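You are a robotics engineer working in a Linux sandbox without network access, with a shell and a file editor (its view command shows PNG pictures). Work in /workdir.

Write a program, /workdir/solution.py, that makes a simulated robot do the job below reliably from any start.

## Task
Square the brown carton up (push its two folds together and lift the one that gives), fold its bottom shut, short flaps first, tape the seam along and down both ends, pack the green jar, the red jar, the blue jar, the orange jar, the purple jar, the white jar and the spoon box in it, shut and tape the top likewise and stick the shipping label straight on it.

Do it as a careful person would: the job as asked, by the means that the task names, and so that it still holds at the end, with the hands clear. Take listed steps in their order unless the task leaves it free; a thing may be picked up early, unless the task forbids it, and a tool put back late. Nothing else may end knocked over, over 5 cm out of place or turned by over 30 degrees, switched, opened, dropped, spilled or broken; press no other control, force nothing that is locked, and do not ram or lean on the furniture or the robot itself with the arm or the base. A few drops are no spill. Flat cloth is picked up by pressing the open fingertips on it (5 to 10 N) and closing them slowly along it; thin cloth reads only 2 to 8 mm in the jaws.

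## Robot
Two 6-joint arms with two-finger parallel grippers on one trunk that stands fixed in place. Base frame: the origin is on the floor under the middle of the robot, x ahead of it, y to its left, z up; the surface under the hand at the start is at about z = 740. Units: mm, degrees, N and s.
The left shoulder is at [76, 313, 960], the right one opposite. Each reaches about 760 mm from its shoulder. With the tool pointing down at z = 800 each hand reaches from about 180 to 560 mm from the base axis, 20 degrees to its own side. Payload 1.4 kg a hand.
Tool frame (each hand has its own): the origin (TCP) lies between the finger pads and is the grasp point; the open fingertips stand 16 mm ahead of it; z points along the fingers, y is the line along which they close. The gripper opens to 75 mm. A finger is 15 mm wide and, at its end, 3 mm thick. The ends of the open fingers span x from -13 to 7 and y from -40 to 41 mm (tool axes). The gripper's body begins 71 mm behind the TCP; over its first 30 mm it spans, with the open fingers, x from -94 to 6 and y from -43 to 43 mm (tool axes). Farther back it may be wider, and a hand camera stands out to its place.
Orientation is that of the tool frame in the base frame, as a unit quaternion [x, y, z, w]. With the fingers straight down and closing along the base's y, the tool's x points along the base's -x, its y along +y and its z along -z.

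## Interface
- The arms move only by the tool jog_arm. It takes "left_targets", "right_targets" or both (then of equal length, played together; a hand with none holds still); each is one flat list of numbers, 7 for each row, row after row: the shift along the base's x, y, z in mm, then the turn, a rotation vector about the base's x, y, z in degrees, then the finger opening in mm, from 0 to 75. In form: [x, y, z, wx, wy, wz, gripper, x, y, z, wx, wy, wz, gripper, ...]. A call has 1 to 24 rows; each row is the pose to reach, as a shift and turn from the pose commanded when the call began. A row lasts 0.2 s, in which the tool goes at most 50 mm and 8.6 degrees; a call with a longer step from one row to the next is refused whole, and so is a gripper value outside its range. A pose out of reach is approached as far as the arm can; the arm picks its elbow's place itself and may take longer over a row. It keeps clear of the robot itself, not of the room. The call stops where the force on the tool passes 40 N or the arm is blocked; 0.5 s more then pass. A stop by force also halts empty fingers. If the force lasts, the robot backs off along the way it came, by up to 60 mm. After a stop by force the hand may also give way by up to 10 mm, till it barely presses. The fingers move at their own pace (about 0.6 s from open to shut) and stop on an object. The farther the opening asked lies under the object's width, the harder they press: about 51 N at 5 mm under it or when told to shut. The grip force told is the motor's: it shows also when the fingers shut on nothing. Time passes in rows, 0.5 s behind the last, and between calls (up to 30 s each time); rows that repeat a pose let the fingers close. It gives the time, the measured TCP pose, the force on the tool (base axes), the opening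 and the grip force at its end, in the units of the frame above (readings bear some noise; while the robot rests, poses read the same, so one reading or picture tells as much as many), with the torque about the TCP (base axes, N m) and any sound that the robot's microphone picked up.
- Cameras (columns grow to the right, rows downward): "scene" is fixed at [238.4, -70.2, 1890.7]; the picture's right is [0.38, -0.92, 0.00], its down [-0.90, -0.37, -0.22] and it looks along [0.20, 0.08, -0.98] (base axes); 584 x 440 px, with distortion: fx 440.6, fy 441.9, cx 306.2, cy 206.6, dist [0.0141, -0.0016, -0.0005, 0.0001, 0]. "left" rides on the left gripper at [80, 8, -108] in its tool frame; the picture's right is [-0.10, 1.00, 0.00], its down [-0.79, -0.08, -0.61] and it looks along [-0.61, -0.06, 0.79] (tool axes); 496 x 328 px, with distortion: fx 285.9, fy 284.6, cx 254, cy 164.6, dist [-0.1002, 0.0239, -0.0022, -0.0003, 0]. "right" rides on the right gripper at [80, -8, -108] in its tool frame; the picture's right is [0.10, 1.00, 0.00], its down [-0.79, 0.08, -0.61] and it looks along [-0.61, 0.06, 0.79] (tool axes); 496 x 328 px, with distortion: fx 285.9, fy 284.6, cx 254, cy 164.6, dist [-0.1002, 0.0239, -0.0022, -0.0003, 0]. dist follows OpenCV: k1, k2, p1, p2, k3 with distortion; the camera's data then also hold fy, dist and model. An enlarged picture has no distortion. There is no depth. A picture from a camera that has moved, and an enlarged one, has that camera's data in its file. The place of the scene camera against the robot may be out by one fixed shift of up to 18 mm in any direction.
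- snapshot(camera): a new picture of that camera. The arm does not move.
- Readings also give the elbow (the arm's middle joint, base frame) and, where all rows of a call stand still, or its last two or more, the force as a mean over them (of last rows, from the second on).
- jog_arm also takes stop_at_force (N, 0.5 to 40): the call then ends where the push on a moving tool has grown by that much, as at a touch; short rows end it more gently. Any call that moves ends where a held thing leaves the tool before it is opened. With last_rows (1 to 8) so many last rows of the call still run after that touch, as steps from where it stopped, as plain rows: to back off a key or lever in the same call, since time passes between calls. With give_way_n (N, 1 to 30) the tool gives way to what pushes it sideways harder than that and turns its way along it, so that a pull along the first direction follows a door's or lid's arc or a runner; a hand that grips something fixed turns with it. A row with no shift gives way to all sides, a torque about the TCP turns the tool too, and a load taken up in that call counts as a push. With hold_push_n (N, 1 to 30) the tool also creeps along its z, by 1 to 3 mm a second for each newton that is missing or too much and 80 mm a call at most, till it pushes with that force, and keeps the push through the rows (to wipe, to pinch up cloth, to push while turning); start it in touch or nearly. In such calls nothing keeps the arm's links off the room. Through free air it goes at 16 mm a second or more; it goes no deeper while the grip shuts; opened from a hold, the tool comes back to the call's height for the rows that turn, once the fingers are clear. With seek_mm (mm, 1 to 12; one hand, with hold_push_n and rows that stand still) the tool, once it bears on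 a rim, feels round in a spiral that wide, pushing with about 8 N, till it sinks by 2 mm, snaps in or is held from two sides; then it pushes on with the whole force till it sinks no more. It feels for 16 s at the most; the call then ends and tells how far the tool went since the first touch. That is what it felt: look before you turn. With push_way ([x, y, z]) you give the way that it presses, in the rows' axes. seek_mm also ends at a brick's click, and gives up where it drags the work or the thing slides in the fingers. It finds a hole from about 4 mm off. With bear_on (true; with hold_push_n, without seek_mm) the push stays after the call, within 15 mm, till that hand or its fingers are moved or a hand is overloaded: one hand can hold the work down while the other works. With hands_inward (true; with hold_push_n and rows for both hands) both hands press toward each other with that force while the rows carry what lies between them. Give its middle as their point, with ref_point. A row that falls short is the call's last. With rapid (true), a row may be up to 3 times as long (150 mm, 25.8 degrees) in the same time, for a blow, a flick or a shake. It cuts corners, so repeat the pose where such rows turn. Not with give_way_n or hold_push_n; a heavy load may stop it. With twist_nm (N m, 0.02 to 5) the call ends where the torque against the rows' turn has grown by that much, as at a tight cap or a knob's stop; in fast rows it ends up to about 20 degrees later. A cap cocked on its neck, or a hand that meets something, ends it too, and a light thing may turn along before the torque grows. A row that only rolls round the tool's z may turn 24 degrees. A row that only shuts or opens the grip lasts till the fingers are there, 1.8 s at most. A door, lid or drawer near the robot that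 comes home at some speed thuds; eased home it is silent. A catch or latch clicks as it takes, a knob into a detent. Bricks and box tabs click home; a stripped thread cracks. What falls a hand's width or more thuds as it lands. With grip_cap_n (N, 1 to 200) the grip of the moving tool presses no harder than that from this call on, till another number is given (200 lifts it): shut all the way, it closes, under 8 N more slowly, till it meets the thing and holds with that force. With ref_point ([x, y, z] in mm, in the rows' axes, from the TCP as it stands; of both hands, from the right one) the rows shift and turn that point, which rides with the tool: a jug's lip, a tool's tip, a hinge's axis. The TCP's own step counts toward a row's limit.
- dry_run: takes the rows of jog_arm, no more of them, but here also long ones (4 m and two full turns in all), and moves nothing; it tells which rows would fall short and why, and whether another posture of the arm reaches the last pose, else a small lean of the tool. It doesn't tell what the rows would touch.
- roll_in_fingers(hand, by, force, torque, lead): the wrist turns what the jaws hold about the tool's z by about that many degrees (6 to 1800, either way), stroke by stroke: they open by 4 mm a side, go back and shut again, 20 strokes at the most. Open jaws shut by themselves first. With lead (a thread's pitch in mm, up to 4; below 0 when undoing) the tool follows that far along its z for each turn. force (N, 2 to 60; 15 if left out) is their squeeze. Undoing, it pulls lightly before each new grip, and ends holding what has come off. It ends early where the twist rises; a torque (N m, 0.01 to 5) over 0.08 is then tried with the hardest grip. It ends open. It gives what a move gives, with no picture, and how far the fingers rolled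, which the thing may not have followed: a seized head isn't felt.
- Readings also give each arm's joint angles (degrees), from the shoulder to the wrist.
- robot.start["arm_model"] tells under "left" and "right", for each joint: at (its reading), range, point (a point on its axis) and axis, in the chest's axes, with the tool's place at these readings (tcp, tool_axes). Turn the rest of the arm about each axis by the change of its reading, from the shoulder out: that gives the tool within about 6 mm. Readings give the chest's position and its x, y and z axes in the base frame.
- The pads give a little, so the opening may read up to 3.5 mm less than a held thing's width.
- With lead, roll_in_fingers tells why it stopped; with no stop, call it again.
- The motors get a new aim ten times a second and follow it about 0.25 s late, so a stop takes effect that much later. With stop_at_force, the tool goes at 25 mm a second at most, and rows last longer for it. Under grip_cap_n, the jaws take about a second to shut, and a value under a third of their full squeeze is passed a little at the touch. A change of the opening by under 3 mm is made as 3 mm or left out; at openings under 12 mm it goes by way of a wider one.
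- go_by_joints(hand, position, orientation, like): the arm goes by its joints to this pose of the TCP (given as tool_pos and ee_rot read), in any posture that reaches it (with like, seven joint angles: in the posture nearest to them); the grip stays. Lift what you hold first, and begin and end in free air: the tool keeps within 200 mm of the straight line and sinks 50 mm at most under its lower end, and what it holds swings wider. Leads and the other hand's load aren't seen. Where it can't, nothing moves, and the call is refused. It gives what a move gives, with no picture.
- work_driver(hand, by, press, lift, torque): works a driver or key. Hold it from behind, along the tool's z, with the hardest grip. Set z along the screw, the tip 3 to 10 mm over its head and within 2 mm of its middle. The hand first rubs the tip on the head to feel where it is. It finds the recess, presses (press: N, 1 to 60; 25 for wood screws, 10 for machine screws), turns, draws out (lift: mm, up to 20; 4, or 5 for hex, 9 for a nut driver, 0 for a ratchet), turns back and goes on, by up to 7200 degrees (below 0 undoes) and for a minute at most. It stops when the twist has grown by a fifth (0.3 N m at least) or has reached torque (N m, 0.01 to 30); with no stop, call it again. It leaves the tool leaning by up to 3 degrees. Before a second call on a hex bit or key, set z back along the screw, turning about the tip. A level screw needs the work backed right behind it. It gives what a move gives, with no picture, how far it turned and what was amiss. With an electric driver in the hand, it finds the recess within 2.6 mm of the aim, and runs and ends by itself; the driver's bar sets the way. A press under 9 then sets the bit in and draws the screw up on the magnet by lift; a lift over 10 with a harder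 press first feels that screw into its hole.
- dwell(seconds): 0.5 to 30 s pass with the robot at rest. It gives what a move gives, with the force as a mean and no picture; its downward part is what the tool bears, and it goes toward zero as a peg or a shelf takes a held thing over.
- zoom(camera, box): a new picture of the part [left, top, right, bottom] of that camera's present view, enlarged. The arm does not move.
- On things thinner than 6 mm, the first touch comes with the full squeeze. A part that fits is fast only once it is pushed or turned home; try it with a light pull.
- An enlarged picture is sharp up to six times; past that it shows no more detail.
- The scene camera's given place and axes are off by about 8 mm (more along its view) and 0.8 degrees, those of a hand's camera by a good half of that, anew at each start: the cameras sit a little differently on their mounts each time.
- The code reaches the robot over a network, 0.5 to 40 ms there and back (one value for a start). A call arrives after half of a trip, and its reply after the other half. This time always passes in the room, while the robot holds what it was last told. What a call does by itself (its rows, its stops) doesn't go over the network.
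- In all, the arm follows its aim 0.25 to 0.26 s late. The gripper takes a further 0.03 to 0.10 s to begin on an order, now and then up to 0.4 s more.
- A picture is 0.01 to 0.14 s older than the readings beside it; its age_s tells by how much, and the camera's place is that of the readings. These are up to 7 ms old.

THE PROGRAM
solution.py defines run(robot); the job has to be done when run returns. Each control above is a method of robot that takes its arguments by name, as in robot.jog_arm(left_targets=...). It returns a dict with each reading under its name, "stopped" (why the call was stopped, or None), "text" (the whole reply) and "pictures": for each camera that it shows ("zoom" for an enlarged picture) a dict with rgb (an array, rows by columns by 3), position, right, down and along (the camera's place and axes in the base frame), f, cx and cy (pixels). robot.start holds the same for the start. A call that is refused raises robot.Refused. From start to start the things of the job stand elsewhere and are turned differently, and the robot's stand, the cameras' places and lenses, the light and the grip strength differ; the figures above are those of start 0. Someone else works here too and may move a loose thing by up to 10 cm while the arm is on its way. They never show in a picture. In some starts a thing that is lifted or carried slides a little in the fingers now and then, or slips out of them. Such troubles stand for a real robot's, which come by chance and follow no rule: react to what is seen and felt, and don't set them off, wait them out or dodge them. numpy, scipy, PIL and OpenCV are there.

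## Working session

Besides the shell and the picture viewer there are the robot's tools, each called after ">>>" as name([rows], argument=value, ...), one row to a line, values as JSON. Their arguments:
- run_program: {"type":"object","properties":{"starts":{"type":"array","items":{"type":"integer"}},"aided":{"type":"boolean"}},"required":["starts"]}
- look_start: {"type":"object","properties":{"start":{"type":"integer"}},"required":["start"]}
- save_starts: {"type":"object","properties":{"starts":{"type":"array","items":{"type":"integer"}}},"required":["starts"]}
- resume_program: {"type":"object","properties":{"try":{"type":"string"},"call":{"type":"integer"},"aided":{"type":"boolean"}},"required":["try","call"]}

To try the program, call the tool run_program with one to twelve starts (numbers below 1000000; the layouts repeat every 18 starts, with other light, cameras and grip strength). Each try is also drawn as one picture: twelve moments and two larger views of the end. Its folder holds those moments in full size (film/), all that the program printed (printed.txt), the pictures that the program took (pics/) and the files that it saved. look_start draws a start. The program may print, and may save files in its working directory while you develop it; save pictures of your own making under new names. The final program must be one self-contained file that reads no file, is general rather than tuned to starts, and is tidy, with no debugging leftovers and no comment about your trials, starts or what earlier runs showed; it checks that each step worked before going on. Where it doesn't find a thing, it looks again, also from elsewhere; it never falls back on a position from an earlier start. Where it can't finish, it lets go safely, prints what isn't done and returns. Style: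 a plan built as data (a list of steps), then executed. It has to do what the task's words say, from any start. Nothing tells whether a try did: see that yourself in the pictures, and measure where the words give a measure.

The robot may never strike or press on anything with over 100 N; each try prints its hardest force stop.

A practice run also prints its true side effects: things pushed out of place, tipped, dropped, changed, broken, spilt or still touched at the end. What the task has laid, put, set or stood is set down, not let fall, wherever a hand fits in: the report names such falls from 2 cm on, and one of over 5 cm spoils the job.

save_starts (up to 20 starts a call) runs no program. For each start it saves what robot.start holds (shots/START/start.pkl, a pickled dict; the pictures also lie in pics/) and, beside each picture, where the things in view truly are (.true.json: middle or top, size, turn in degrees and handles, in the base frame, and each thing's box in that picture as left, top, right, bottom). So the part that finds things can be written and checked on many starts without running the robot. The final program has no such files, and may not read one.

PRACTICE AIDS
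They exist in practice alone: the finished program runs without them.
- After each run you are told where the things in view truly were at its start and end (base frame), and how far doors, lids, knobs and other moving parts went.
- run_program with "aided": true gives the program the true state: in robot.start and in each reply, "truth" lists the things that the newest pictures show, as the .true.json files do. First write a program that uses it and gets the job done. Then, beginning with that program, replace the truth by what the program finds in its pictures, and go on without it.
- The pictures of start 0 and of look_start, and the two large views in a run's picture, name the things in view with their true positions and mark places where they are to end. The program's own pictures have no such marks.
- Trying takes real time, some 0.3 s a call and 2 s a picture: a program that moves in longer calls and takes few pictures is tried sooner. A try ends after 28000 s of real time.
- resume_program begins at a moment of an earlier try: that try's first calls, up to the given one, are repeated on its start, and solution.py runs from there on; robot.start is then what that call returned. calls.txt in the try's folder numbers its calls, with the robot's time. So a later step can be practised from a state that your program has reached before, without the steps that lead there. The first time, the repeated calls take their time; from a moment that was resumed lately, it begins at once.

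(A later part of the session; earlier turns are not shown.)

```bash
cd /workdir; cat src/m_fold.py
```

```text
# ---------------------------------------------------------------------------------------------
# Squaring, turning and folding the carton
# ---------------------------------------------------------------------------------------------

# Stages of squaring: opening angle, squeezing force, slide to the right, lift of the left fold.
SQUEEZE = ((2, 0, 0, 0), (2, 19, 0, 0), (8, 19, 0, 0), (16, 19, 0, 0), (30, 19, 0, 0), (30, 13, 0, 0), (40, 9, 0, 4),
           (50, 7, 0, 14), (60, 5.5, 0, 26), (70, 4.5, 60, 28), (80, 4, 130, 28), (92, 3.5, 130, 12),
           (104, 3, 130, 0))
# Stages of drawing the flat sleeve forward: room from the folds, height, share of the way, squeezing force.
DRAWING = ((6, 0, 0, 0), (-1.5, 0, 0, 0), (0, 0, 0, 11), (0, 6, 0, 11), (0, 6, 1, 11), (0, 0, 1, 11), (0, 0, 1, 0),
           (8, 0, 1, 0), (8, 70, 1, 0))
TOO_LOW, TOO_HIGH = 1, -1
CAGE, NEARLY_FLAT = 34, 15
PRESS_SPOTS = (-100, -85, -70, -57, -33, -17, 0, 17, 33, 57, 70, 85, 100)


def inset(x):
    """How far the edge of the flat sleeve stands back at this place: the flaps are narrower."""
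    return CARD * (np.abs(x) > LONG_WALL / 2)


def cage_point(angle, lean):
    """Where the lower fingertip goes: on the fold at first, later with the corner between the jaws."""
    share = np.clip((angle - 30) / 40, 0, 1)
    rise = 0.7 + share * (CARD - CAGE * sin(lean) - 0.7)
    steep = np.maximum(angle, 70)
    return right_fold(angle) + vec(0, -share * (CARD + rise * cos(steep)) / sin(steep), rise)


Squaring = namedtuple('Squaring', 'pull left left_contact right over away rest')
CAGE_CONTACT = vec(-3, -CAGE / 2, TIP)


def way_out(cell):
    """The shift that a flat sleeve needs so as not to open under the robot's trunk, and the cost of what is in its way."""
    under = TRUNK_FRONT - cell.points('carton')[:, 0].min()
    if under < 0 or cell.opened > NEARLY_FLAT:
        return 0 * X, 0
    pull = (under + 14) * X
    rim = vec(HALF_FLAT, np.linspace(-LONG / 2 - SHORT, LONG / 2, 25), FLAT_HEIGHT, 0)
    room = gap(carried(shift(np.linspace(0 * X, pull, 4)) @ cell.sleeve, rim), cell.solids('table', 'carton')).min()
    return pull, max(0, 12 - room) / 5


def plan_square(cell):
    """Ways for both hands to open the sleeve from where it stands and to over-fold it.

    They press in line and near the middle, since a finger can catch in the slots between the flaps.
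    """
    (angle, _, slide, lift), (pull, crowding) = np.array([SQUEEZE[0], *SQUEEZE], float).T, way_out(cell)
    base, angle = shift(pull) @ cell.sleeve, np.maximum(angle, cell.opened)
    slide = slide * np.clip(at(inv(cell.flat), place(base))[1] / slide[-1] + 1, 0, 1)
    bases = base @ shift(0, -slide - LONG / 2, 0) @ rot(X, atan2(lift, LONG)) @ shift(0, LONG / 2, 0)
    bases[0], rest, early = cell.sleeve, base @ shift(0, -slide[-1], 0), np.clip((60 - angle) / 30, 0, 1)

    c = choices(x=PRESS_SPOTS, lean=(24, 30), late=(36, 48), out=(0, 14), spin=(0, 25, 50))
    lean = c.lean + (c.late - c.lean) * np.clip((angle - 55) / 35, 0, 1)
    attitude = rot(X, -lean) @ rot(Y, -c.out) @ rot(Z, c.spin) @ DOWN
    tip_corners = vec(np.array([-5, -5, 6, 6]), np.array([-3, 3, -3, 3]), TIP)
    tips = along(attitude[:, :1], tip_corners)
    lead = np.exp(-tips[..., 1:2]) / np.exp(-tips[..., 1:2]).sum(1, keepdims=True)
    contact = (lead * tip_corners).sum(1, keepdims=True)
    height = np.maximum(2.8, 0.7 + along(attitude[:, :1], contact)[..., 2] - tips[..., 2].min(1, keepdims=True))
    lefts = shift(at(bases, vec(c.x, LONG / 2 - inset(c.x) * early, height)) - place(base)) @ base
    cost = np.interp(np.abs(c.x), (0, 33, 57, 100), (0, 0.25, 1, 1.5)) + (height - 2.8) / 3
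    lefts = cell.options('left', lefts @ attitude @ shift(-contact), 0, cost,
                         without=['carton'], touched=sleeve_solids(bases, angle))
    if not lefts:
        return -np.inf, None
    left, left_x = lefts[0], c.x[lefts[0].number, 0]

    c = choices(x=PRESS_SPOTS, lean=(16, 22), out=(0, 8, 16))
    attitude = rot(X, c.lean) @ rot(Y, -c.out) @ DOWN @ shift(-CAGE_CONTACT)
    rights = bases @ shift(cage_point(angle, c.lean) + vec(c.x, inset(c.x) * early, 0)) @ attitude
    overs = rest @ shift(cage_point(vec(100, 112, 120, 128, OVERFOLD), c.lean) + vec(c.x, 0, 0)) @ attitude
    overs = np.concatenate([overs, shift(along(base, (-40, -25, 40))) @ rights[:, -2:-1]], 1)
    joint, free = cell.room('right', rights, CAGE, without=['carton'])
    joint = np.minimum(joint, joint_room(cell.arms['right'].joints_for(overs)).min(-1))
    cost = np.interp(np.abs(c.x), (0, 17, 33, 100), (0, 0.15, 1.3, 2)) + np.abs(c.x - left_x) / 100 + c.out / 100
    score, n = top(zip(merit(joint, free) - 0.4 * (free < 3) - cost.ravel(), itertools.count()))
    if 'VERB' in globals(): print('L', left.merit, left_x, cell.room('left', left.way[None], 0, without=['carton']), 'R', score, c.x[n], c.out[n], joint[n], free[n])  #dbg
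    return (weakest(left.merit, score) - crowding,
            Squaring(pull, left.way[1:], contact[left.number, 0], rights[n, 1:], overs[n, :-1], overs[n, -1], rest))


def tip_heights(squeezes):
    """How far to raise the two fingertips after these failed squeezes: too high slips, too low tilts the sleeve."""
    steps = np.where(np.diff(squeezes, prepend=squeezes[:1]), 0.7, 1.4)
    return (0, -0.5, 0, 1.5)[len(squeezes) % 4], np.clip(steps @ squeezes, -4, 4)


def square_up(cell):
    """Opens the flat sleeve, carries it clear of the goods and over-folds it so that it stays square.

    A sleeve that lies too near the robot is only drawn forward.
    """
    left, right, ways = cell.arms['left'], cell.arms['right'], best(plan_square(cell))
    left.contact, right.contact = ways.left_contact, CAGE_CONTACT
    print('spots', *(I(at(inv(shift(ways.pull) @ cell.sleeve) @ w[0], a.contact)[0]) for w, a in ((ways.left, left), (ways.right, right))), round(plan_square(cell)[0], 2))  #dbg
    across = unit(at(ways.left, left.contact) - at(ways.right, right.contact))
    base, line, flat = shift(ways.pull) @ cell.sleeve, across * np.array(SQUEEZE)[:, 1:2], cell.opened < NEARLY_FLAT

    def stand(away, up=(0, 0), drawn=1, force=0):
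        back, out = (drawn - 1) * ways.pull, along(base, away * Y)
        return {'left': Aim(shift(back + out + up[0] * Z) @ ways.left[0], 0, -force * across[0]),
                'right': Aim(shift(back - out + up[1] * Z) @ ways.right[0], CAGE, force * across[0])}

    def squeeze(*stages, up=(0, 0)):
        cell.move(speed=14, hold=1,
                  left=[Aim(shift(up[0] * Z) @ ways.left[k], 0, -line[k]) for k in stages],
                  right=[Aim(shift(up[1] * Z) @ ways.right[k], CAGE, line[k]) for k in stages])
        cell.st(f'squeezed{stages}'); cell.ang()  #dbg
        return norm(at(left.pose, left.contact) - at(right.pose, right.contact))

    for hand, aim in stand(6 if flat else 20, (70, 70), drawn=0).items():
        cell.travel(hand, aim.pose, aim.opening)
    expect_unmoved(cell)
    if ways.pull.any():
        for away, up, drawn, force in DRAWING:
            cell.move(speed=14, hold=1, **stand(away, (up, up), drawn, force))
            cell.st('drawn'); cell.snap('scene'); cell.ang()  #dbg
        cell.set_sleeve(base, cell.opened)
        cell.go_home(*HANDS)
        return
    for _ in range(4):
        up = tip_heights(cell.squeezes)
        print('tips', up)  #dbg
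        cell.move(speed=18, hold=1, **stand(6 if flat else 20, up))
        cell.move(hold=1, **stand(-1.5, up))
        if not flat:
            break
        if 'FAKE' in globals(): break  #dbg
        length = squeeze(1, up=up)
        shrunk = length - squeeze(2, 3, 4, 5, up=up) if norm(right.push()) > 5 else 0
        slipped = norm(right.push()) <= 5
        print('shrunk', round(shrunk, 1))  #dbg
        if shrunk > 3 and not slipped:
            break
        cell.squeezes.append(TOO_HIGH if slipped else TOO_LOW)
        expect(not slipped, 'a fingertip slipped over the fold')
        squeeze(3, 2, 1, 0, up=up)
    else:
        raise Trouble('the sleeve did not open')
    cell.set_sleeve(base, 30)
    squeeze(6, 7, 8)
    expect(norm(right.push()) > 2.3, 'the sleeve fell shut again')
    squeeze(9, 10)
    squeeze(11, 12)
    cell.set_sleeve(ways.rest, 90)
    cell.move(hold=1, right=Aim(None, CAGE, line[-1] - 5 * Z))
    cell.press('right', -Z, 7, most=5)
    cell.st('held'); cell.ang()  #dbg
    cell.move(left=[Aim(shift(along(base, step)) @ ways.left[-1]) for step in ((0, 25, 30), (0, 100, 130))])
    cell.move(speed=14, right=[Aim(pose, CAGE, -4 * Z) for pose in ways.over[1:]])
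    cell.press('right', -Z, 7)
    cell.call('dwell', seconds=4)
    cell.st('over'); cell.ang()  #dbg
    cell.move(speed=14, right=[Aim(shift(0, 0, 3) @ pose) for pose in (*ways.over[-2::-1], ways.right[-2], ways.away)])
    cell.st('released'); cell.zoom_at(place(ways.rest), 400); cell.ang()  #dbg
    cell.go_home(*HANDS)
    cell.snap('scene'); cell.ang()  #dbg


def tipping_angle(start, goal):
    return wrap(atan2(*goal[2, 1:3]) - atan2(*start[2, 1:3]))


def turning_angle(start, goal):
    return wrap(heading(goal) - heading(start))


def hug_force(cell):
    return 12 if cell.packed else 11


def sinking(cell, boxes):
    """How far the box would reach into the table at these poses."""
    return TABLE - carried(boxes, box_outline(extent(cell.upper), extent(cell.lower)))[..., 2].min(-1)


def slides(cell):
    """A packed box is too heavy to lift, and spread flaps leave no hold high enough on it."""
    return bool(cell.packed) or min(cell.upper) < -25


def carry_way(cell, goal):
    """The poses of a carried box, and of the frame in which the hands pinch it.

    They pinch it where it will hang the right way up. A box that is tipped over may swing ahead between
    the fingertips, so they turn less than it should.
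    """
    tipping, up, shares = tipping_angle(cell.box, goal), goal[2, :3], np.linspace(0, 1, 5)
    rim = 5 if slides(cell) else 27 if (cell.upper if up[2] > 0 else cell.lower)[0] > 20 else 34
    pinch = shift(up * vec(0, 45, rim) + abs(up[1]) * (extent(cell.upper) - extent(cell.lower)) / 7 * Z)
    landing = place(goal) + np.cross(Z, along(goal, X)) * tipping / 7.5
    flight = (shift(np.linspace(place(cell.box), landing, 5)) @ rot(Z, shares * turning_angle(cell.box, goal))
              @ shift(-place(cell.box)) @ cell.box @ rot(X, shares * tipping))
    swung = flight @ pinch @ rot(X, tipping * shares * vec(-0.15, 0, 0.25)[:, None]) @ inv(pinch)
    flight = shift(0, 0, sinking(cell, swung).max(0) + (0 if slides(cell) else 18 - abs(tipping) / 12)) @ flight
    boxes = np.array([cell.box, *flight, goal])
    return boxes, boxes @ pinch @ rot(X, -0.15 * tipping * np.r_[0, shares, 1])


def hug_options(cell, hand, side, boxes, pinches):
    """Ways for the edge of a hand's shut fingertips to press on this wall all along a carry.

    A sleeve that is open at both ends folds flat easily, so they press off the middle, the way that opens it.
    """
    c = choices(spin=range(0, 360, 10), tilt=(-56, -46, -32, 32, 46, 56))
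    aside = 6 * (max(*cell.upper, *cell.lower) < 30) * (-1) ** (1 + side + cell.bottom_up)
    grasp = (shift((SHORT if side in LONG_FLAPS else LONG) / 2 + CARD, aside, 0) @ rot(Y, -90) @ rot(Z, c.spin)
             @ rot(X, c.tilt) @ shift(-1, -3 * np.sign(c.tilt), -TIP))
    arm, walls, off = cell.arms[hand], pinches @ rot(Z, 90 * side), shift(18, 0, 0)
    joints = arm.joints_for(walls[::2] @ grasp)
    strained = joint_room(joints + arm.lead(joints, -hug_force(cell) * along(walls[::2], X))).min(-1)
    return cell.options(hand, np.array([walls[0] @ off, *walls, walls[-1] @ off]) @ grasp, 0,
                        np.where(strained > -2, np.maximum(0, 3 - strained) / 5, np.inf), without=['carton'],
                        touched=box_solids(np.array([boxes[0], *boxes, boxes[-1]]), cell.upper, cell.lower))


def plan_carry(cell, goal):
    """The merit of a carry, and the box's way with each hand's wall and grip.

    The hands take the end walls or, if the box stays upright, the long ones; a sliding box also off the middle.
    """
    boxes, pinches = carry_way(cell, goal)
    swept = carried(boxes, box_outline(extent(cell.upper), extent(cell.lower)))
    room, plans = gap(swept, cell.solids('table', 'carton')), []
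    if (room[2:] < min(8, room[0] - 2)).any():
        return -np.inf, None
    upright = min(cell.box[2, 2], goal[2, 2]) > 0.5
    cost = max(0, 1 - room[2:].min() / 25) + abs(turning_angle(cell.box, goal) * tipping_angle(cell.box, goal)) / 9000
    for offset, pair in itertools.product((0, -45, 45)[:3 if slides(cell) else 1], (SHORT_FLAPS, LONG_FLAPS)[:1 + upright]):
        sides, spots = sides_by_hand(boxes[3], pair), pinches @ shift(along(rot(Z, 90 * pair[0]), offset * Y))
        right = hug_options(cell, 'right', sides['right'], boxes, spots)
        score, grips = cell.pair(right and hug_options(cell, 'left', sides['left'], boxes, spots), right)
        plans.append((score - cost - abs(offset) / 200, (boxes, sides, grips)))
        if score > GOOD:
            break
    return top(plans)


def carry(cell, goal):
    """Takes the box between the fingertips of both hands to another pose on the table."""
    way, sides, grips = best(plan_carry(cell, goal))
    print('carry', I(place(goal)), I(heading(goal)), sides, [grips[h].merit.round(2) for h in HANDS])  #dbg
    for hand in HANDS:
        cell.travel(hand, grips[hand].way[0], 0)
    expect_unmoved(cell)
    cell.or_else = [cell.supposed(box=goal)]
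    aims = {hand: [Aim(pose, 0, -hug_force(cell) * along(box @ rot(Z, 90 * sides[hand]), X))
                   for pose, box in zip(grips[hand].way[1:], way)] for hand in HANDS}
    cell.move(speed=12, **{hand: [Aim(aims[hand][0].pose), aims[hand][0]] for hand in HANDS})
    cell.move(speed=18, hold=1, **{hand: aims[hand][1:-1] for hand in HANDS})
    cell.st('carried'); cell.snap('scene'); cell.ang()  #dbg
    cell.move(speed=10, hold=1, **{hand: aims[hand][-1] for hand in HANDS})
    cell.st('carried'); cell.snap('scene'); cell.ang()  #dbg
    cell.move(speed=15, **{hand: [Aim(pose) for pose in grips[hand].way[-2:]] for hand in HANDS})
    tipping = tipping_angle(cell.box, goal)
    mishaps = goal @ rot(X, (-tipping, tipping)) if abs(tipping) > 45 else []
    or_else = [cell.supposed(box=shift(0, 0, sinking(cell, pose)) @ pose) for pose in mishaps]
    cell.set_box(goal)
    cell.or_else = or_else
    cell.go_home(*HANDS)


def flap_ways(box, side, angles, offset=0, face=1, opening=0, radius=48, stances=None):
    """Ways for a fingertip to push one flap through these angles, and their costs; each begins off the flap.

    It pushes on the outer face (`face` 1) or the inner one (-1). Open fingers straddle the wall.
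    """
    flaps = rot(X, -np.array([angles[0], *angles], float))
    c = stances or choices(spin=range(0, 360, 180 if opening else 30), lean=range(-30, 46, 15),
                           tilt=range(-45, 46, 15), yaw=(0,))
    finger = vec(1, np.where(c.spin < 180, 1, -1), 1)
    edges = finger * (FINGER_EDGES + opening / 2 * Y)
    edges = edges if opening else np.concatenate([edges, edges * vec(1, -1, 1)], 1)
    skin = -CARD * (face > 0)
    poses = (shift(at(flaps, vec(offset, skin, radius))) @ rot(Z, c.yaw) @ rot(X, face * c.lean) @ rot(Y, c.tilt)
             @ rot(Z, c.spin) @ DOWN @ shift(-finger * vec(1, opening / 2, TIP)))
    local = at((inv(flaps) @ poses)[:, :, None], edges[:, None])
    sunk = np.where(local[..., 2] < FLAP, face * (local[..., 1] - skin), 0).max(-1)
    off = 16 * (np.arange(len(flaps)) == 0)[:, None]
    back = (sunk[..., None] + off) * along(flaps, Y) + off * sin(max(0, -face * angles[0])) * Y
    cost = norm(vec(c.lean, c.tilt, c.yaw)).ravel() / 300 + sunk.max(-1) / 60
    return hinge(box, side) @ shift(-face * back) @ poses, cost


def flap_options(cell, hand, poses, opening, cost, moving, own):
    """The feasible ones of such ways, with the flaps `moving` by them, the hand's `own` among these."""
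    solids = box_solids(cell.box, [moving.get(side, angle) for side, angle in enumerate(cell.upper)])[:8]
    return cell.options(hand, poses, opening, cost, without=['carton'], pushed=[solids[side] for side in own],
                        touched=[solid for side, solid in enumerate(solids) if side not in own])


def sides_by_hand(box, sides):
    """Which of two opposite flaps each hand takes."""
    left_first = place(hinge(box, sides[0]))[1] > place(hinge(box, sides[1]))[1]
    return dict(zip(HANDS, sides if left_first else sides[::-1]))


Fold = namedtuple('Fold', 'pair angles rest face opening radius')
OVERFOLD_SHORT = Fold(SHORT_FLAPS, (15, 30, 50, 70, 90, 110, 130, 145, 160), 88, 1, 62, 46)
SHUT_LONG = Fold(LONG_FLAPS, (8, 16, 25, 38, 52, 64, 77, 90), 49, 1, 0, 62)
SPREAD_SHORT = Fold(SHORT_FLAPS, (-15, -35, -55, -75, -95), -50, -1, 0, 55)
RAISE_SHORT = Fold(SHORT_FLAPS, (-35, -15, 5, 22, 40), 4, 1, 0, 55)
TUCK_SHORT = Fold(SHORT_FLAPS, (15, 40, 65, 85, 96), 90, 1, 0, 55)


def fold_angles(cell, fold):
    """The angles of a fold, beginning where the flap stands that has the longer way."""
    behind = fold.face * min(fold.face * cell.upper[side] for side in fold.pair)
    return np.r_[behind, fold.face * np.maximum(fold.face * np.array(fold.angles), fold.face * behind + 2)]


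def folded(cell, fold):
    """How the upper flaps should stand after a fold."""
    return [fold.rest if side in fold.pair else angle for side, angle in enumerate(cell.upper)]


def fold_parts(cell, fold):
    """Each hand's side and its part in a fold.

    Uneven short flaps would push the box away, so the hand at the one that is ahead only backs its wall up.
    """
    angles = fold_angles(cell, fold)
    return {hand: (side, Fold([], 0 * angles, 0, 1, 0, -15) if fold is OVERFOLD_SHORT and cell.upper[side] > angles[0] + 10
                   else fold._replace(pair=[side], angles=angles))
            for hand, side in sides_by_hand(cell.box, fold.pair).items()}


def plan_flaps(cell, fold):
    """Ways for both hands to push two opposite flaps at once, in line with each other."""
    parts, plans = fold_parts(cell, fold), []
    moving = {side: np.r_[part.angles[0], part.angles] for side, part in parts.values() if part.pair}
    for offset in (0, -35, 35):
        options = {}
        for hand, (side, part) in parts.items():
            poses, cost = flap_ways(cell.box, side, part.angles, offset if side < 2 else -offset,
                                    part.face, part.opening, part.radius)
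            options[hand] = flap_options(cell, hand, poses, part.opening, cost, moving, part.pair)
        score, ways = cell.pair(**options)
        plans.append((score - abs(offset) / 300, ways))
        if score > GOOD:
            break
    return top(plans)


def flap_aims(cell, side, poses, angles):
    """The aims that take a flap through these angles; a crease resists evenly once it yields."""
    angles, rest, crease = np.array(angles, float), cell.upper[side], hinge(cell.box, side)
    radius = norm(at(inv(crease) @ poses[-1], TIP * Z)[1:])
    way = np.sign(angles[-1] - angles[0])
    bent = way * np.clip(way * (angles - rest) / (13 + abs(rest) / 2), 0, 1)
    pushes = CREASE_TORQUE * (LONG if side in LONG_FLAPS else SHORT) / radius * bent
    pushes[-1] += 4 * (side in LONG_FLAPS)
    normals = along(crease @ rot(X, -angles), Y)
    return [Aim(pose, None, push * normal) for pose, push, normal in zip(poses, pushes, normals)]


def push_flaps(cell, fold):
    """Both hands push two opposite flaps and let them spring back.

    A long flap that is well ahead of the other goes first and is held down, to keep the box in place.
    """
    parts, ways, angles = fold_parts(cell, fold), best(plan_flaps(cell, fold)), fold_angles(cell, fold)
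    print('flaps', [ways[h].merit.round(2) for h in HANDS])  #dbg
    for hand in HANDS:
        cell.travel(hand, ways[hand].way[0], ways[hand].opening[0])
    expect_unmoved(cell)
    cell.ang('before')  #dbg
    cell.or_else = [cell.supposed(upper=folded(cell, fold._replace(pair=pair)))
                    for pair in ((), fold.pair[:1], fold.pair[1:], fold.pair)]
    aims = {hand: flap_aims(cell, side, ways[hand].way[1:], part.angles) for hand, (side, part) in parts.items()}
    for hand, (side, _) in parts.items():
        if fold is SHUT_LONG and cell.upper[side] > angles[0] + 30:
            cell.move(speed=14, **{hand: [*aims.pop(hand), Aim(None, None, -10 * Z)]})
            cell.st('anchor'); cell.snap('scene'); cell.ang()  #dbg
    cell.move(speed=12, hold=6, **aims)
    cell.st('pushed'); cell.snap('scene'); cell.ang()  #dbg
    back = 1 + np.flatnonzero(fold.face * (angles - fold.rest) > -15)[::-1]
    cell.move(speed=14, **{hand: [*map(Aim, ways[hand].way[back]), Aim(shift(0, 0, 60) @ ways[hand].way[back[-1]])]
                           for hand in HANDS})
    for _, part in parts.values():
        cell.set_box(upper=folded(cell, part))
    cell.go_home(*HANDS)


# One hand can hold both short flaps: its fingertips on the far one, the roots of its fingers on the
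# near one. Stages of getting there: way from the near crease, height, and the hand's lean.
BRIDGING, BRIDGE_SPAN = ((110, 3, 30), (160, 3, 30), (162, -6, 42)), 118
TRAPPED = 6


def plan_tuck(cell):
    """Ways for one hand to bridge the short flaps, and for the other to help and then fold a long flap."""
    sides, plans = sides_by_hand(cell.box, SHORT_FLAPS), []
    angles, shutting = fold_angles(cell, TUCK_SHORT), fold_angles(cell, SHUT_LONG)
    folding = np.r_[angles[0], angles, [97] * len(BRIDGING)]
    way, height, lean = np.array(BRIDGING, float).T
    for hand, long in itertools.product(HANDS, LONG_FLAPS):
        helper, crease = OTHER[hand], hinge(cell.box, sides[hand])
        toward = np.sign(at(inv(crease), place(hinge(cell.box, long)))[0])
        c = choices(spin=(270,), lean=lean[:1], tilt=(0,), yaw=toward * np.array((-4, 0, 6, 12)))
        offset = -25 * toward - BRIDGE_SPAN * sin(c.yaw)
        poses, cost = flap_ways(cell.box, sides[hand], angles, offset, radius=55, stances=c)
        bridge = (crease @ shift(offset, way, CARD + height) @ rot(Z, c.yaw) @ rot(X, lean) @ rot(Z, c.spin)
                  @ DOWN @ shift(5, 0, -TIP))
        moving = {side: folding for side in SHORT_FLAPS}
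        bridges = flap_options(cell, hand, np.concatenate([poses, bridge], 1), 0, cost, moving, SHORT_FLAPS)
        poses, cost = flap_ways(cell.box, sides[helper], angles, -32 * toward, radius=45)
        holds = flap_options(cell, helper, poses[:, np.minimum(range(len(folding)), len(angles))], 0, cost,
                             moving, [sides[helper]])
        score, ways = cell.pair(**{hand: bridges, helper: holds})
        if ways:
            moving = {0: 90, 2: 90, long: np.r_[shutting[0], shutting]}
            poses, cost = flap_ways(cell.box, long, shutting, radius=64)
            still = cell.arms[hand].balls(ways[hand].way[-1], 0)
            apart = arms_apart(arm_balls(helper, poses[:, :TRAPPED + 1:2], 0), still).min(-1)
            cost = cost + np.where(apart > 4, np.maximum(0, 1 - apart / 25), np.inf)
            plans += [(weakest(score, push.merit), (hand, long, ways, push))
                      for push in flap_options(cell, helper, poses, 0, cost, moving, [long])[:1]]
    return top(plans)


def tuck_flaps(cell):
    """Folds the short flaps over the goods and traps them under one long flap."""
    bridger, long, ways, push = best(plan_tuck(cell))
    helper, angles = OTHER[bridger], fold_angles(cell, TUCK_SHORT)
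    print('tuck', bridger, long, [w.merit.round(2) for w in (*ways.values(), push)])  #dbg
    for hand in HANDS:
        cell.travel(hand, ways[hand].way[0], 0)
    expect_unmoved(cell)
    cell.or_else = [cell.supposed(), cell.supposed(upper=folded(cell, TUCK_SHORT._replace(rest=50)))]
    cell.move(speed=12, hold=1, **{hand: flap_aims(cell, side, ways[hand].way[1:], angles)
                                   for hand, side in sides_by_hand(cell.box, SHORT_FLAPS).items()})
    cell.st(); cell.snap('scene'); cell.ang()  #dbg
    cell.move(speed=12, hold=1, **{bridger: [Aim(pose, 0, -force * Z)
                                            for pose, force in zip(ways[bridger].way[-3:], (1, 1, 5))]})
    cell.st(); cell.snap('scene'); cell.ang()  #dbg
    cell.set_box(upper=folded(cell, TUCK_SHORT))
    cell.move(speed=14, **{helper: [Aim(None), Aim(shift(0, 0, 50) @ ways[helper].way[-1])]})
    cell.travel(helper, push.way[0])
    cell.st(); cell.snap('scene'); cell.ang()  #dbg
    aims = flap_aims(cell, long, push.way[1:], fold_angles(cell, SHUT_LONG))
    cell.move(speed=10, hold=1, **{helper: aims[:TRAPPED]})
    cell.st(); cell.snap('scene'); cell.ang()  #dbg
    cell.move(speed=14, **{bridger: [Aim(None), Aim(shift(0, 0, 100) @ ways[bridger].way[-1])]})
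    cell.go_home(bridger)
    cell.move(speed=10, hold=6, **{helper: aims[TRAPPED:]})
    cell.st(); cell.snap('scene'); cell.ang()  #dbg
    cell.move(speed=14, **{helper: [*map(Aim, push.way[:TRAPPED - 2:-1]), Aim(shift(0, 0, 60) @ push.way[TRAPPED])]})
    cell.set_box(upper=folded(cell, SHUT_LONG._replace(pair=[long])))
    cell.go_home(helper)
```

```bash
cd /workdir; cat src/q_steps.py src/r_plan.py
```

```text
# ---------------------------------------------------------------------------------------------
# Making room. What a step needs is told by a function that gives its merit in a supposed cell.
# ---------------------------------------------------------------------------------------------

Stand = namedtuple('Stand', 'x y yaw suits enough', defaults=(GOOD - 0.2,))


def make_room(cell, suits):
    """Sets those goods aside that stand in the way of a step."""
    here = suits(cell)
    if here >= FAIR:
        return
    away = movable(cell)
    wanted = min(FAIR, suits(cell.supposed(away)) - 0.3)
    expect(np.isfinite(wanted), 'there is no room for the hands', NoRoom)
    if here >= wanted:
        return
    for name in away[::-1]:
        if suits(cell.supposed(set(away) - {name})) >= wanted:
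            away.remove(name)

    def harmless(pose):
        then, before = cell.supposed(away), cell.supposed(['carton'])
        after = before.supposed()
        for supposed in (then, after):
            supposed.set_thing(name, pose)
        return (all(reach_merit(after, other) >= min(1.5, reach_merit(before, other)) for other in loose(cell))
                and suits(then) >= wanted)

    while away:
        name = away.pop()
        find_item(cell, name)
        move_item(cell, name, harmless)


def box_spots(cell, stand, tipping):
    """Free poses for the box, tipped by this angle, and their costs, which grow away from the wished stand."""
    attitude = rot(X, tipping) @ rot(Z, -heading(cell.box)) @ shift(-place(cell.box)) @ cell.box
    outline = carried(attitude, box_outline(extent(cell.upper), extent(cell.lower)))
    c = choices(x=range(300, 541, 20), y=range(-160, 161, 20), yaw=stand.yaw + np.arange(-24, 25, 8))
    spots = on_table(c.x, c.y, c.yaw)[:, 0] @ shift(0, 0, -outline[:, 2].min())
    balls = carried(spots, outline[::2])
    room = gap(balls, cell.solids('table', 'carton'))
    walls = carried(spots @ attitude, box_outline(LONG_WALL / 2, LONG_WALL / 2))
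    overhang = np.maximum(0, 8 - cell.inside_table(walls).min(-1))
    costs = (norm(vec(c.x - stand.x, c.y - stand.y, 4 * (c.yaw - stand.yaw)))[:, 0] / 400
             + np.maximum(0, 0.6 - room / 80) + overhang / 40)
    usable = (room > 12) & (overhang < 40)
    return spots[usable] @ attitude, costs[usable]


def move_merit(cell, stand, spot):
    score = stand.suits(cell.supposed(box=spot))
    return weakest(score, plan_carry(cell, spot)[0]) if np.isfinite(score) else score


def best_spot(cell, stand, tipping, suits):
    """The best pose found for the box; the longer the search, the less it asks for."""
    plans = []
    for spot, cost in itertools.islice(varied(*box_spots(cell, stand, tipping)), 150):
        plans.append((suits(spot) - cost / 2, spot))
        if top(plans)[0] > (GOOD - len(plans) / 20 if len(plans) < 36 else -np.inf):
            break
    return top(plans)


def plan_stand(cell, stand, tipping=0):
    return best_spot(cell, stand, tipping, partial(move_merit, cell, stand))


def by_way_of(cell, stand):
    """A stand half way to a good one, for a box that cannot be carried there in one go."""
    goal = best(best_spot(cell, stand, 0, lambda spot: stand.suits(cell.supposed(box=spot))))
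    middle = blend(cell.box, goal, 0.5)
    return Stand(*place(middle)[:2], heading(middle), lambda then: plan_carry(then, goal)[0])


def move_box(cell, stand, to_beat, tipping=0, clearing=True):
    """Carries the box to a stand, unless no move has more merit than `to_beat`; `clearing` lets it move goods aside."""
    score, spot = top([(to_beat, None), plan_stand(cell, stand, tipping)])
    if score < FAIR and clearing and loose(cell):
        better, spot = top([(score + 0.4, spot), plan_stand(cell.supposed(movable(cell)), stand, tipping)])
        if better > score + 0.4:
            make_room(cell, lambda then: move_merit(then, stand, spot))
    print('stand', round(to_beat, 2), round(score, 2))  #dbg
    if spot is None:
        return False
    carry(cell, spot)
    meant = cell.box
    find_box(cell)
    expect(cell.box[2, :3] @ meant[2, :3] > 0.5, 'the carton did not tip over as it should')
    return True


def wary(suits, cell):
    """The merit of a stand, which is less where the present step has gone wrong more than once."""
    near = sum(norm(place(cell.box - box)) + 3 * norm(turn_between(cell.box, box)) < 35 for box in cell.mishaps)
    return suits(cell) - 0.7 * max(0, near - 1)


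def stand_box(cell, stand):
    """Has the box stand where a step can be done."""
    stand = stand._replace(suits=partial(wary, stand.suits))
    for enough in (stand.enough, stand.enough, 0.3, 0.3, 0):
        here = stand.suits(cell)
        if here > min(enough, stand.enough):
            return
        if not move_box(cell, stand, weakest(here, 2.2) + 0.1):
            if np.isfinite(here):
                return
            half_way = by_way_of(cell.supposed(movable(cell)), stand)
            expect(move_box(cell, half_way, -np.inf), 'there is no room for the carton', NoRoom)


def tipping_merit(cell):
    """The merit of tipping the box over where it stands."""
    spots, costs = box_spots(cell, Stand(*place(cell.box)[:2], 90, None), 90)
    return plan_carry(cell, spots[costs.argmin()])[0] if len(spots) else -np.inf


def bottom_merit(cell):
    then = cell.supposed(upper=folded(cell, OVERFOLD_SHORT))
    return weakest(plan_flaps(cell, OVERFOLD_SHORT)[0], plan_flaps(then, SHUT_LONG)[0])


def item_merit(cell, name):
    return top((put.merit, None) for _, put in packing_ways(cell, name))[0]


def packing_merit(cell):
    """The merit of packing where the box stands; for the spoon box it can still be slid elsewhere."""
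    spread = cell.supposed(upper=folded(cell, SPREAD_SHORT))
    score = weakest(*(item_merit(spread, name) for name in ITEMS[1::2]), max(0.7, item_merit(spread, SPOON_BOX)))
    if np.isfinite(score):
        score += min([0] + [max(-1.2, reach_merit(spread, name) - 2) for name in loose(cell)])
        score = weakest(score, plan_flaps(cell, SPREAD_SHORT)[0], plan_flaps(spread, RAISE_SHORT)[0])
    return score


ANYWHERE = Stand(400, 0, 90, lambda cell: 2)
FOR_TIPPING = Stand(400, 0, 90, tipping_merit)
FOR_FOLDING = Stand(400, -10, 98, bottom_merit, 0.8)
FOR_SHUTTING = Stand(410, -30, 110, lambda cell: plan_flaps(cell, SHUT_LONG)[0], 0.6)
FOR_TAPING = Stand(430, -70, 146, lambda cell: plan_tape(cell)[0])
FOR_PACKING = Stand(400, 0, 98, packing_merit, 0.7)
FOR_SPREADING = Stand(400, 0, 98, lambda cell: plan_flaps(cell, SPREAD_SHORT)[0], 0.3)
FOR_RAISING = Stand(400, 0, 98, lambda cell: plan_flaps(cell, RAISE_SHORT)[0], 0.3)
FOR_TUCKING = Stand(410, -30, 110, lambda cell: plan_tuck(cell)[0])
FOR_LABELLING = Stand(420, -20, 110, lambda cell: plan_label(cell)[0])


# ---------------------------------------------------------------------------------------------
# The steps. Each ends with a look that shows whether it worked, and can be taken up again.
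# ---------------------------------------------------------------------------------------------

def squaring_merit(cell, gun=None):
    """The merit of squaring the carton; with the gun lying at this pose and the goods left out, if one is given."""
    if gun is not None:
        cell = cell.supposed(loose(cell))
        cell.set_thing(GUN, gun)
    return plan_square(cell)[0]


def square(cell):
    find_sleeve(cell)
    for _ in range(2):
        if cell.opened > 80:
            break
        if squaring_merit(cell, cell.poses[GUN]) < min(FAIR, squaring_merit(cell.supposed([GUN, *ITEMS])) - 0.3):
            find_gun(cell)
            park_gun(cell, partial(squaring_merit, cell))
        make_room(cell, squaring_merit)
        square_up(cell)
        find_sleeve(cell)
    expect(cell.opened > 80, 'the carton is not square')
    cell.set_box(cell.sleeve @ LYING)


def turn_up(cell, bottom, stand):
    """Tips the box over, away from the robot, until its bottom or its top is up."""
    while cell.box[2, 2] < 0.5 or cell.bottom_up != bottom:
        goal = stand if cell.box[2, 2] < 0.5 else FOR_TIPPING
        if not move_box(cell, goal, FAIR, 90, clearing=False):
            stand_box(cell, FOR_TIPPING)
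            expect(move_box(cell, goal, FAIR, 90, clearing=False) or move_box(cell, ANYWHERE, -np.inf, 90),
                   'there is no room to tip the carton')


def lag(cell, fold):
    """By how many degrees the flaps stand short of where a fold should leave them."""
    return max(fold.face * (fold.rest - cell.upper[side]) for side in fold.pair)


def fold_flaps(cell, fold, stand, slack=15):
    if lag(cell, fold) > slack:
        stand_box(cell, stand)
        push_flaps(cell, fold)
        find_box(cell)
    expect(lag(cell, fold) <= slack, 'the flaps did not go as far as they should')


def long_flaps_open(cell):
    return max(cell.upper[side] for side in LONG_FLAPS) < 28


def fold_bottom(cell):
    if long_flaps_open(cell):
        fold_flaps(cell, OVERFOLD_SHORT, FOR_FOLDING, 7)
    fold_flaps(cell, SHUT_LONG, FOR_SHUTTING)


def tape_seam(cell):
    if cell.bottom_up not in cell.taped:
        stand_box(cell, FOR_TAPING)
        find_gun(cell)
        if gun_access(cell, cell.poses[GUN], TAPE_GRASP) < 0.3:
            park_gun(cell, lambda pose: min(0.3, gun_access(cell, pose, TAPE_GRASP)))
        take_gun(cell, TAPE_GRASP)
        tape(cell)
        lay_gun(cell, cell.poses[GUN])
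        cell.go_home('right')
        find_box(cell)
    if not tape_shows(cell):
        cell.taped.remove(cell.bottom_up)
        cell.or_else = [cell.supposed(upper=folded(cell, SHUT_LONG))]
        raise Trouble('the tape does not lie on the seam')


def shade_merit(cell):
    """The merit of the room between the goods and what the spread flaps will cover."""
    shade = block(cell.box, (-LONG / 2 - 62, -SHORT / 2, -100), (LONG / 2 + 62, SHORT / 2, 100))
    return min([2] + [0.8 + gap(carried(cell.poses[name], item_balls(name)), [shade]) / 25 for name in loose(cell)])


def spread_top(cell):
    if lag(cell, SPREAD_SHORT) > 15:
        stand_box(cell, FOR_PACKING)
        with suppress(NoRoom):
            make_room(cell, shade_merit)
    fold_flaps(cell, SPREAD_SHORT, FOR_SPREADING)


def pack(cell, name):
    """Packs one item. If the box stands badly and its spread flaps leave no hold, they are raised to move it."""
    make_room(cell, lambda then: reach_merit(then.supposed(['carton']), name))
    try:
        stand_box(cell, FOR_PACKING._replace(suits=lambda then: min(item_merit(then, name), reach_merit(then, name))))
    except NoRoom:
        fold_flaps(cell, RAISE_SHORT, FOR_RAISING)
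        spread_top(cell)
    find_item(cell, name)
    if norm(place(cell.poses[name] - packed_pose(cell, name))) > 30:
        pack_item(cell, name)
        find_box(cell)
        expect(shows_packed(cell, name), f'the {name} does not show in the carton')
    cell.packed[name] = planned_seat(name)
    del cell.things[name]
    follow_packed(cell)
    pack_rep(cell)  #dbg


def fold_top(cell):
    if long_flaps_open(cell):
        stand_box(cell, FOR_TUCKING)
        tuck_flaps(cell)
        find_box(cell)
    expect(lag(cell, TUCK_SHORT) < 30 and not long_flaps_open(cell), 'the short flaps are not under a long one')
    fold_flaps(cell, SHUT_LONG, FOR_SHUTTING)


def label_box(cell):
    if cell.arms['right'].load.name != LABEL and not label_shows(cell, *label_goals(cell.box)):
        stand_box(cell, FOR_LABELLING)
        find_label(cell)
        expect(label_shows(cell, cell.poses[FEEDER]), 'there is no label on the feeder')
        take_label(cell)
    if cell.arms['right'].load.name == LABEL:
        stick_label(cell)
        find_box(cell)
    expect(label_shows(cell, *label_goals(cell.box)), 'the label does not show on the lid')


def return_gun(cell):
    stand_box(cell, ANYWHERE._replace(suits=lambda then: 1 + gun_access(then, cell.gun_home, TURN_GRASP)))
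    find_gun(cell)
    take_gun(cell, TURN_GRASP)
    lay_gun(cell, cell.gun_home)
    find_gun(cell)
    expect(norm(place(cell.poses[GUN] - cell.gun_home)) < 20, 'the tape gun is not back in its place')


# ---------------------------------------------------------------------------------------------
# The plan, and carrying it out
# ---------------------------------------------------------------------------------------------

Step = namedtuple('Step', 'name action arguments', defaults=((),))
PLAN = [
    Step('measure the arms against the carton and the board', calibrate),
    Step('find the things on the table', survey),
    Step('feel the height of the table', feel_table),
    Step('square the carton up', square),
    Step('stand it bottom up', turn_up, (True, FOR_FOLDING)),
    Step('fold the bottom shut', fold_bottom),
    Step('tape the bottom', tape_seam),
    Step('turn it right side up', turn_up, (False, FOR_PACKING)),
    Step('spread the short top flaps', spread_top),
    *(Step(f'pack the {name}', pack, (name,)) for name in ITEMS),
    Step('raise the short top flaps', fold_flaps, (RAISE_SHORT, FOR_RAISING)),
    Step('fold the top shut', fold_top),
    Step('tape the top', tape_seam),
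    Step('stick the label on', label_box),
    Step('put the tape gun back', return_gun),
]
TRIES = 8


def let_go(cell, keep=None):
    """After trouble: sets down what the hands hold, except the thing `keep`, and takes them out of the way."""
    for arm in cell.arms.values():
        arm.aim, arm.force, arm.contact = arm.pose, np.zeros(3), TIP * Z
    for hand, arm in cell.arms.items():
        opening = arm.opening if arm.load.name else min(arm.width + 8, 75)
        with suppress(Trouble):
            cell.move(speed=12, **{hand: [Aim(None, opening), Aim(shift(0, 0, 30) @ arm.aim @ shift(0, 0, -15))]})
    for hand in sorted(HANDS, key=lambda hand: bool(cell.arms[hand].load.name)):
        if cell.arms[hand].load.name not in (None, keep):
            put_back(cell, hand)
        cell.go_home(hand)


def start_over(cell):
    """After trouble: frees the hands, and looks again at the box and at the goods that were near them."""
    spots = np.array([place(arm.pose) for arm in cell.arms.values()])
    let_go(cell, keep=LABEL)
    if cell.box is not None:
        find_box(cell)
    for name in loose(cell):
        if norm(place(cell.poses[name]) - spots).min() < 150 and 'unknown' not in cell.things:
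            with suppress(Trouble):
                find_item(cell, name)


def attempt(cell, step):
    """Tries a step several times, and tells whether it worked."""
    cell.mishaps = []
    for number in range(TRIES):
        try:
            if number:
                start_over(cell)
            step.action(cell, *step.arguments)
            return True
        except Exception as trouble:
            print(f'{step.name}: {trouble}')
            cell.mishaps += [] if cell.box is None else [cell.box]
            cell.troubled()  #dbg
    return False


def run(robot):
    cell = Cell(robot)
    for number, step in enumerate(PLAN):
        if not attempt(cell, step):
            attempt(cell, Step('let go', let_go))
            print('Not done:', '; '.join(step.name for step in PLAN[number:]))
            return
    print('The carton is packed, taped and labelled.')
```

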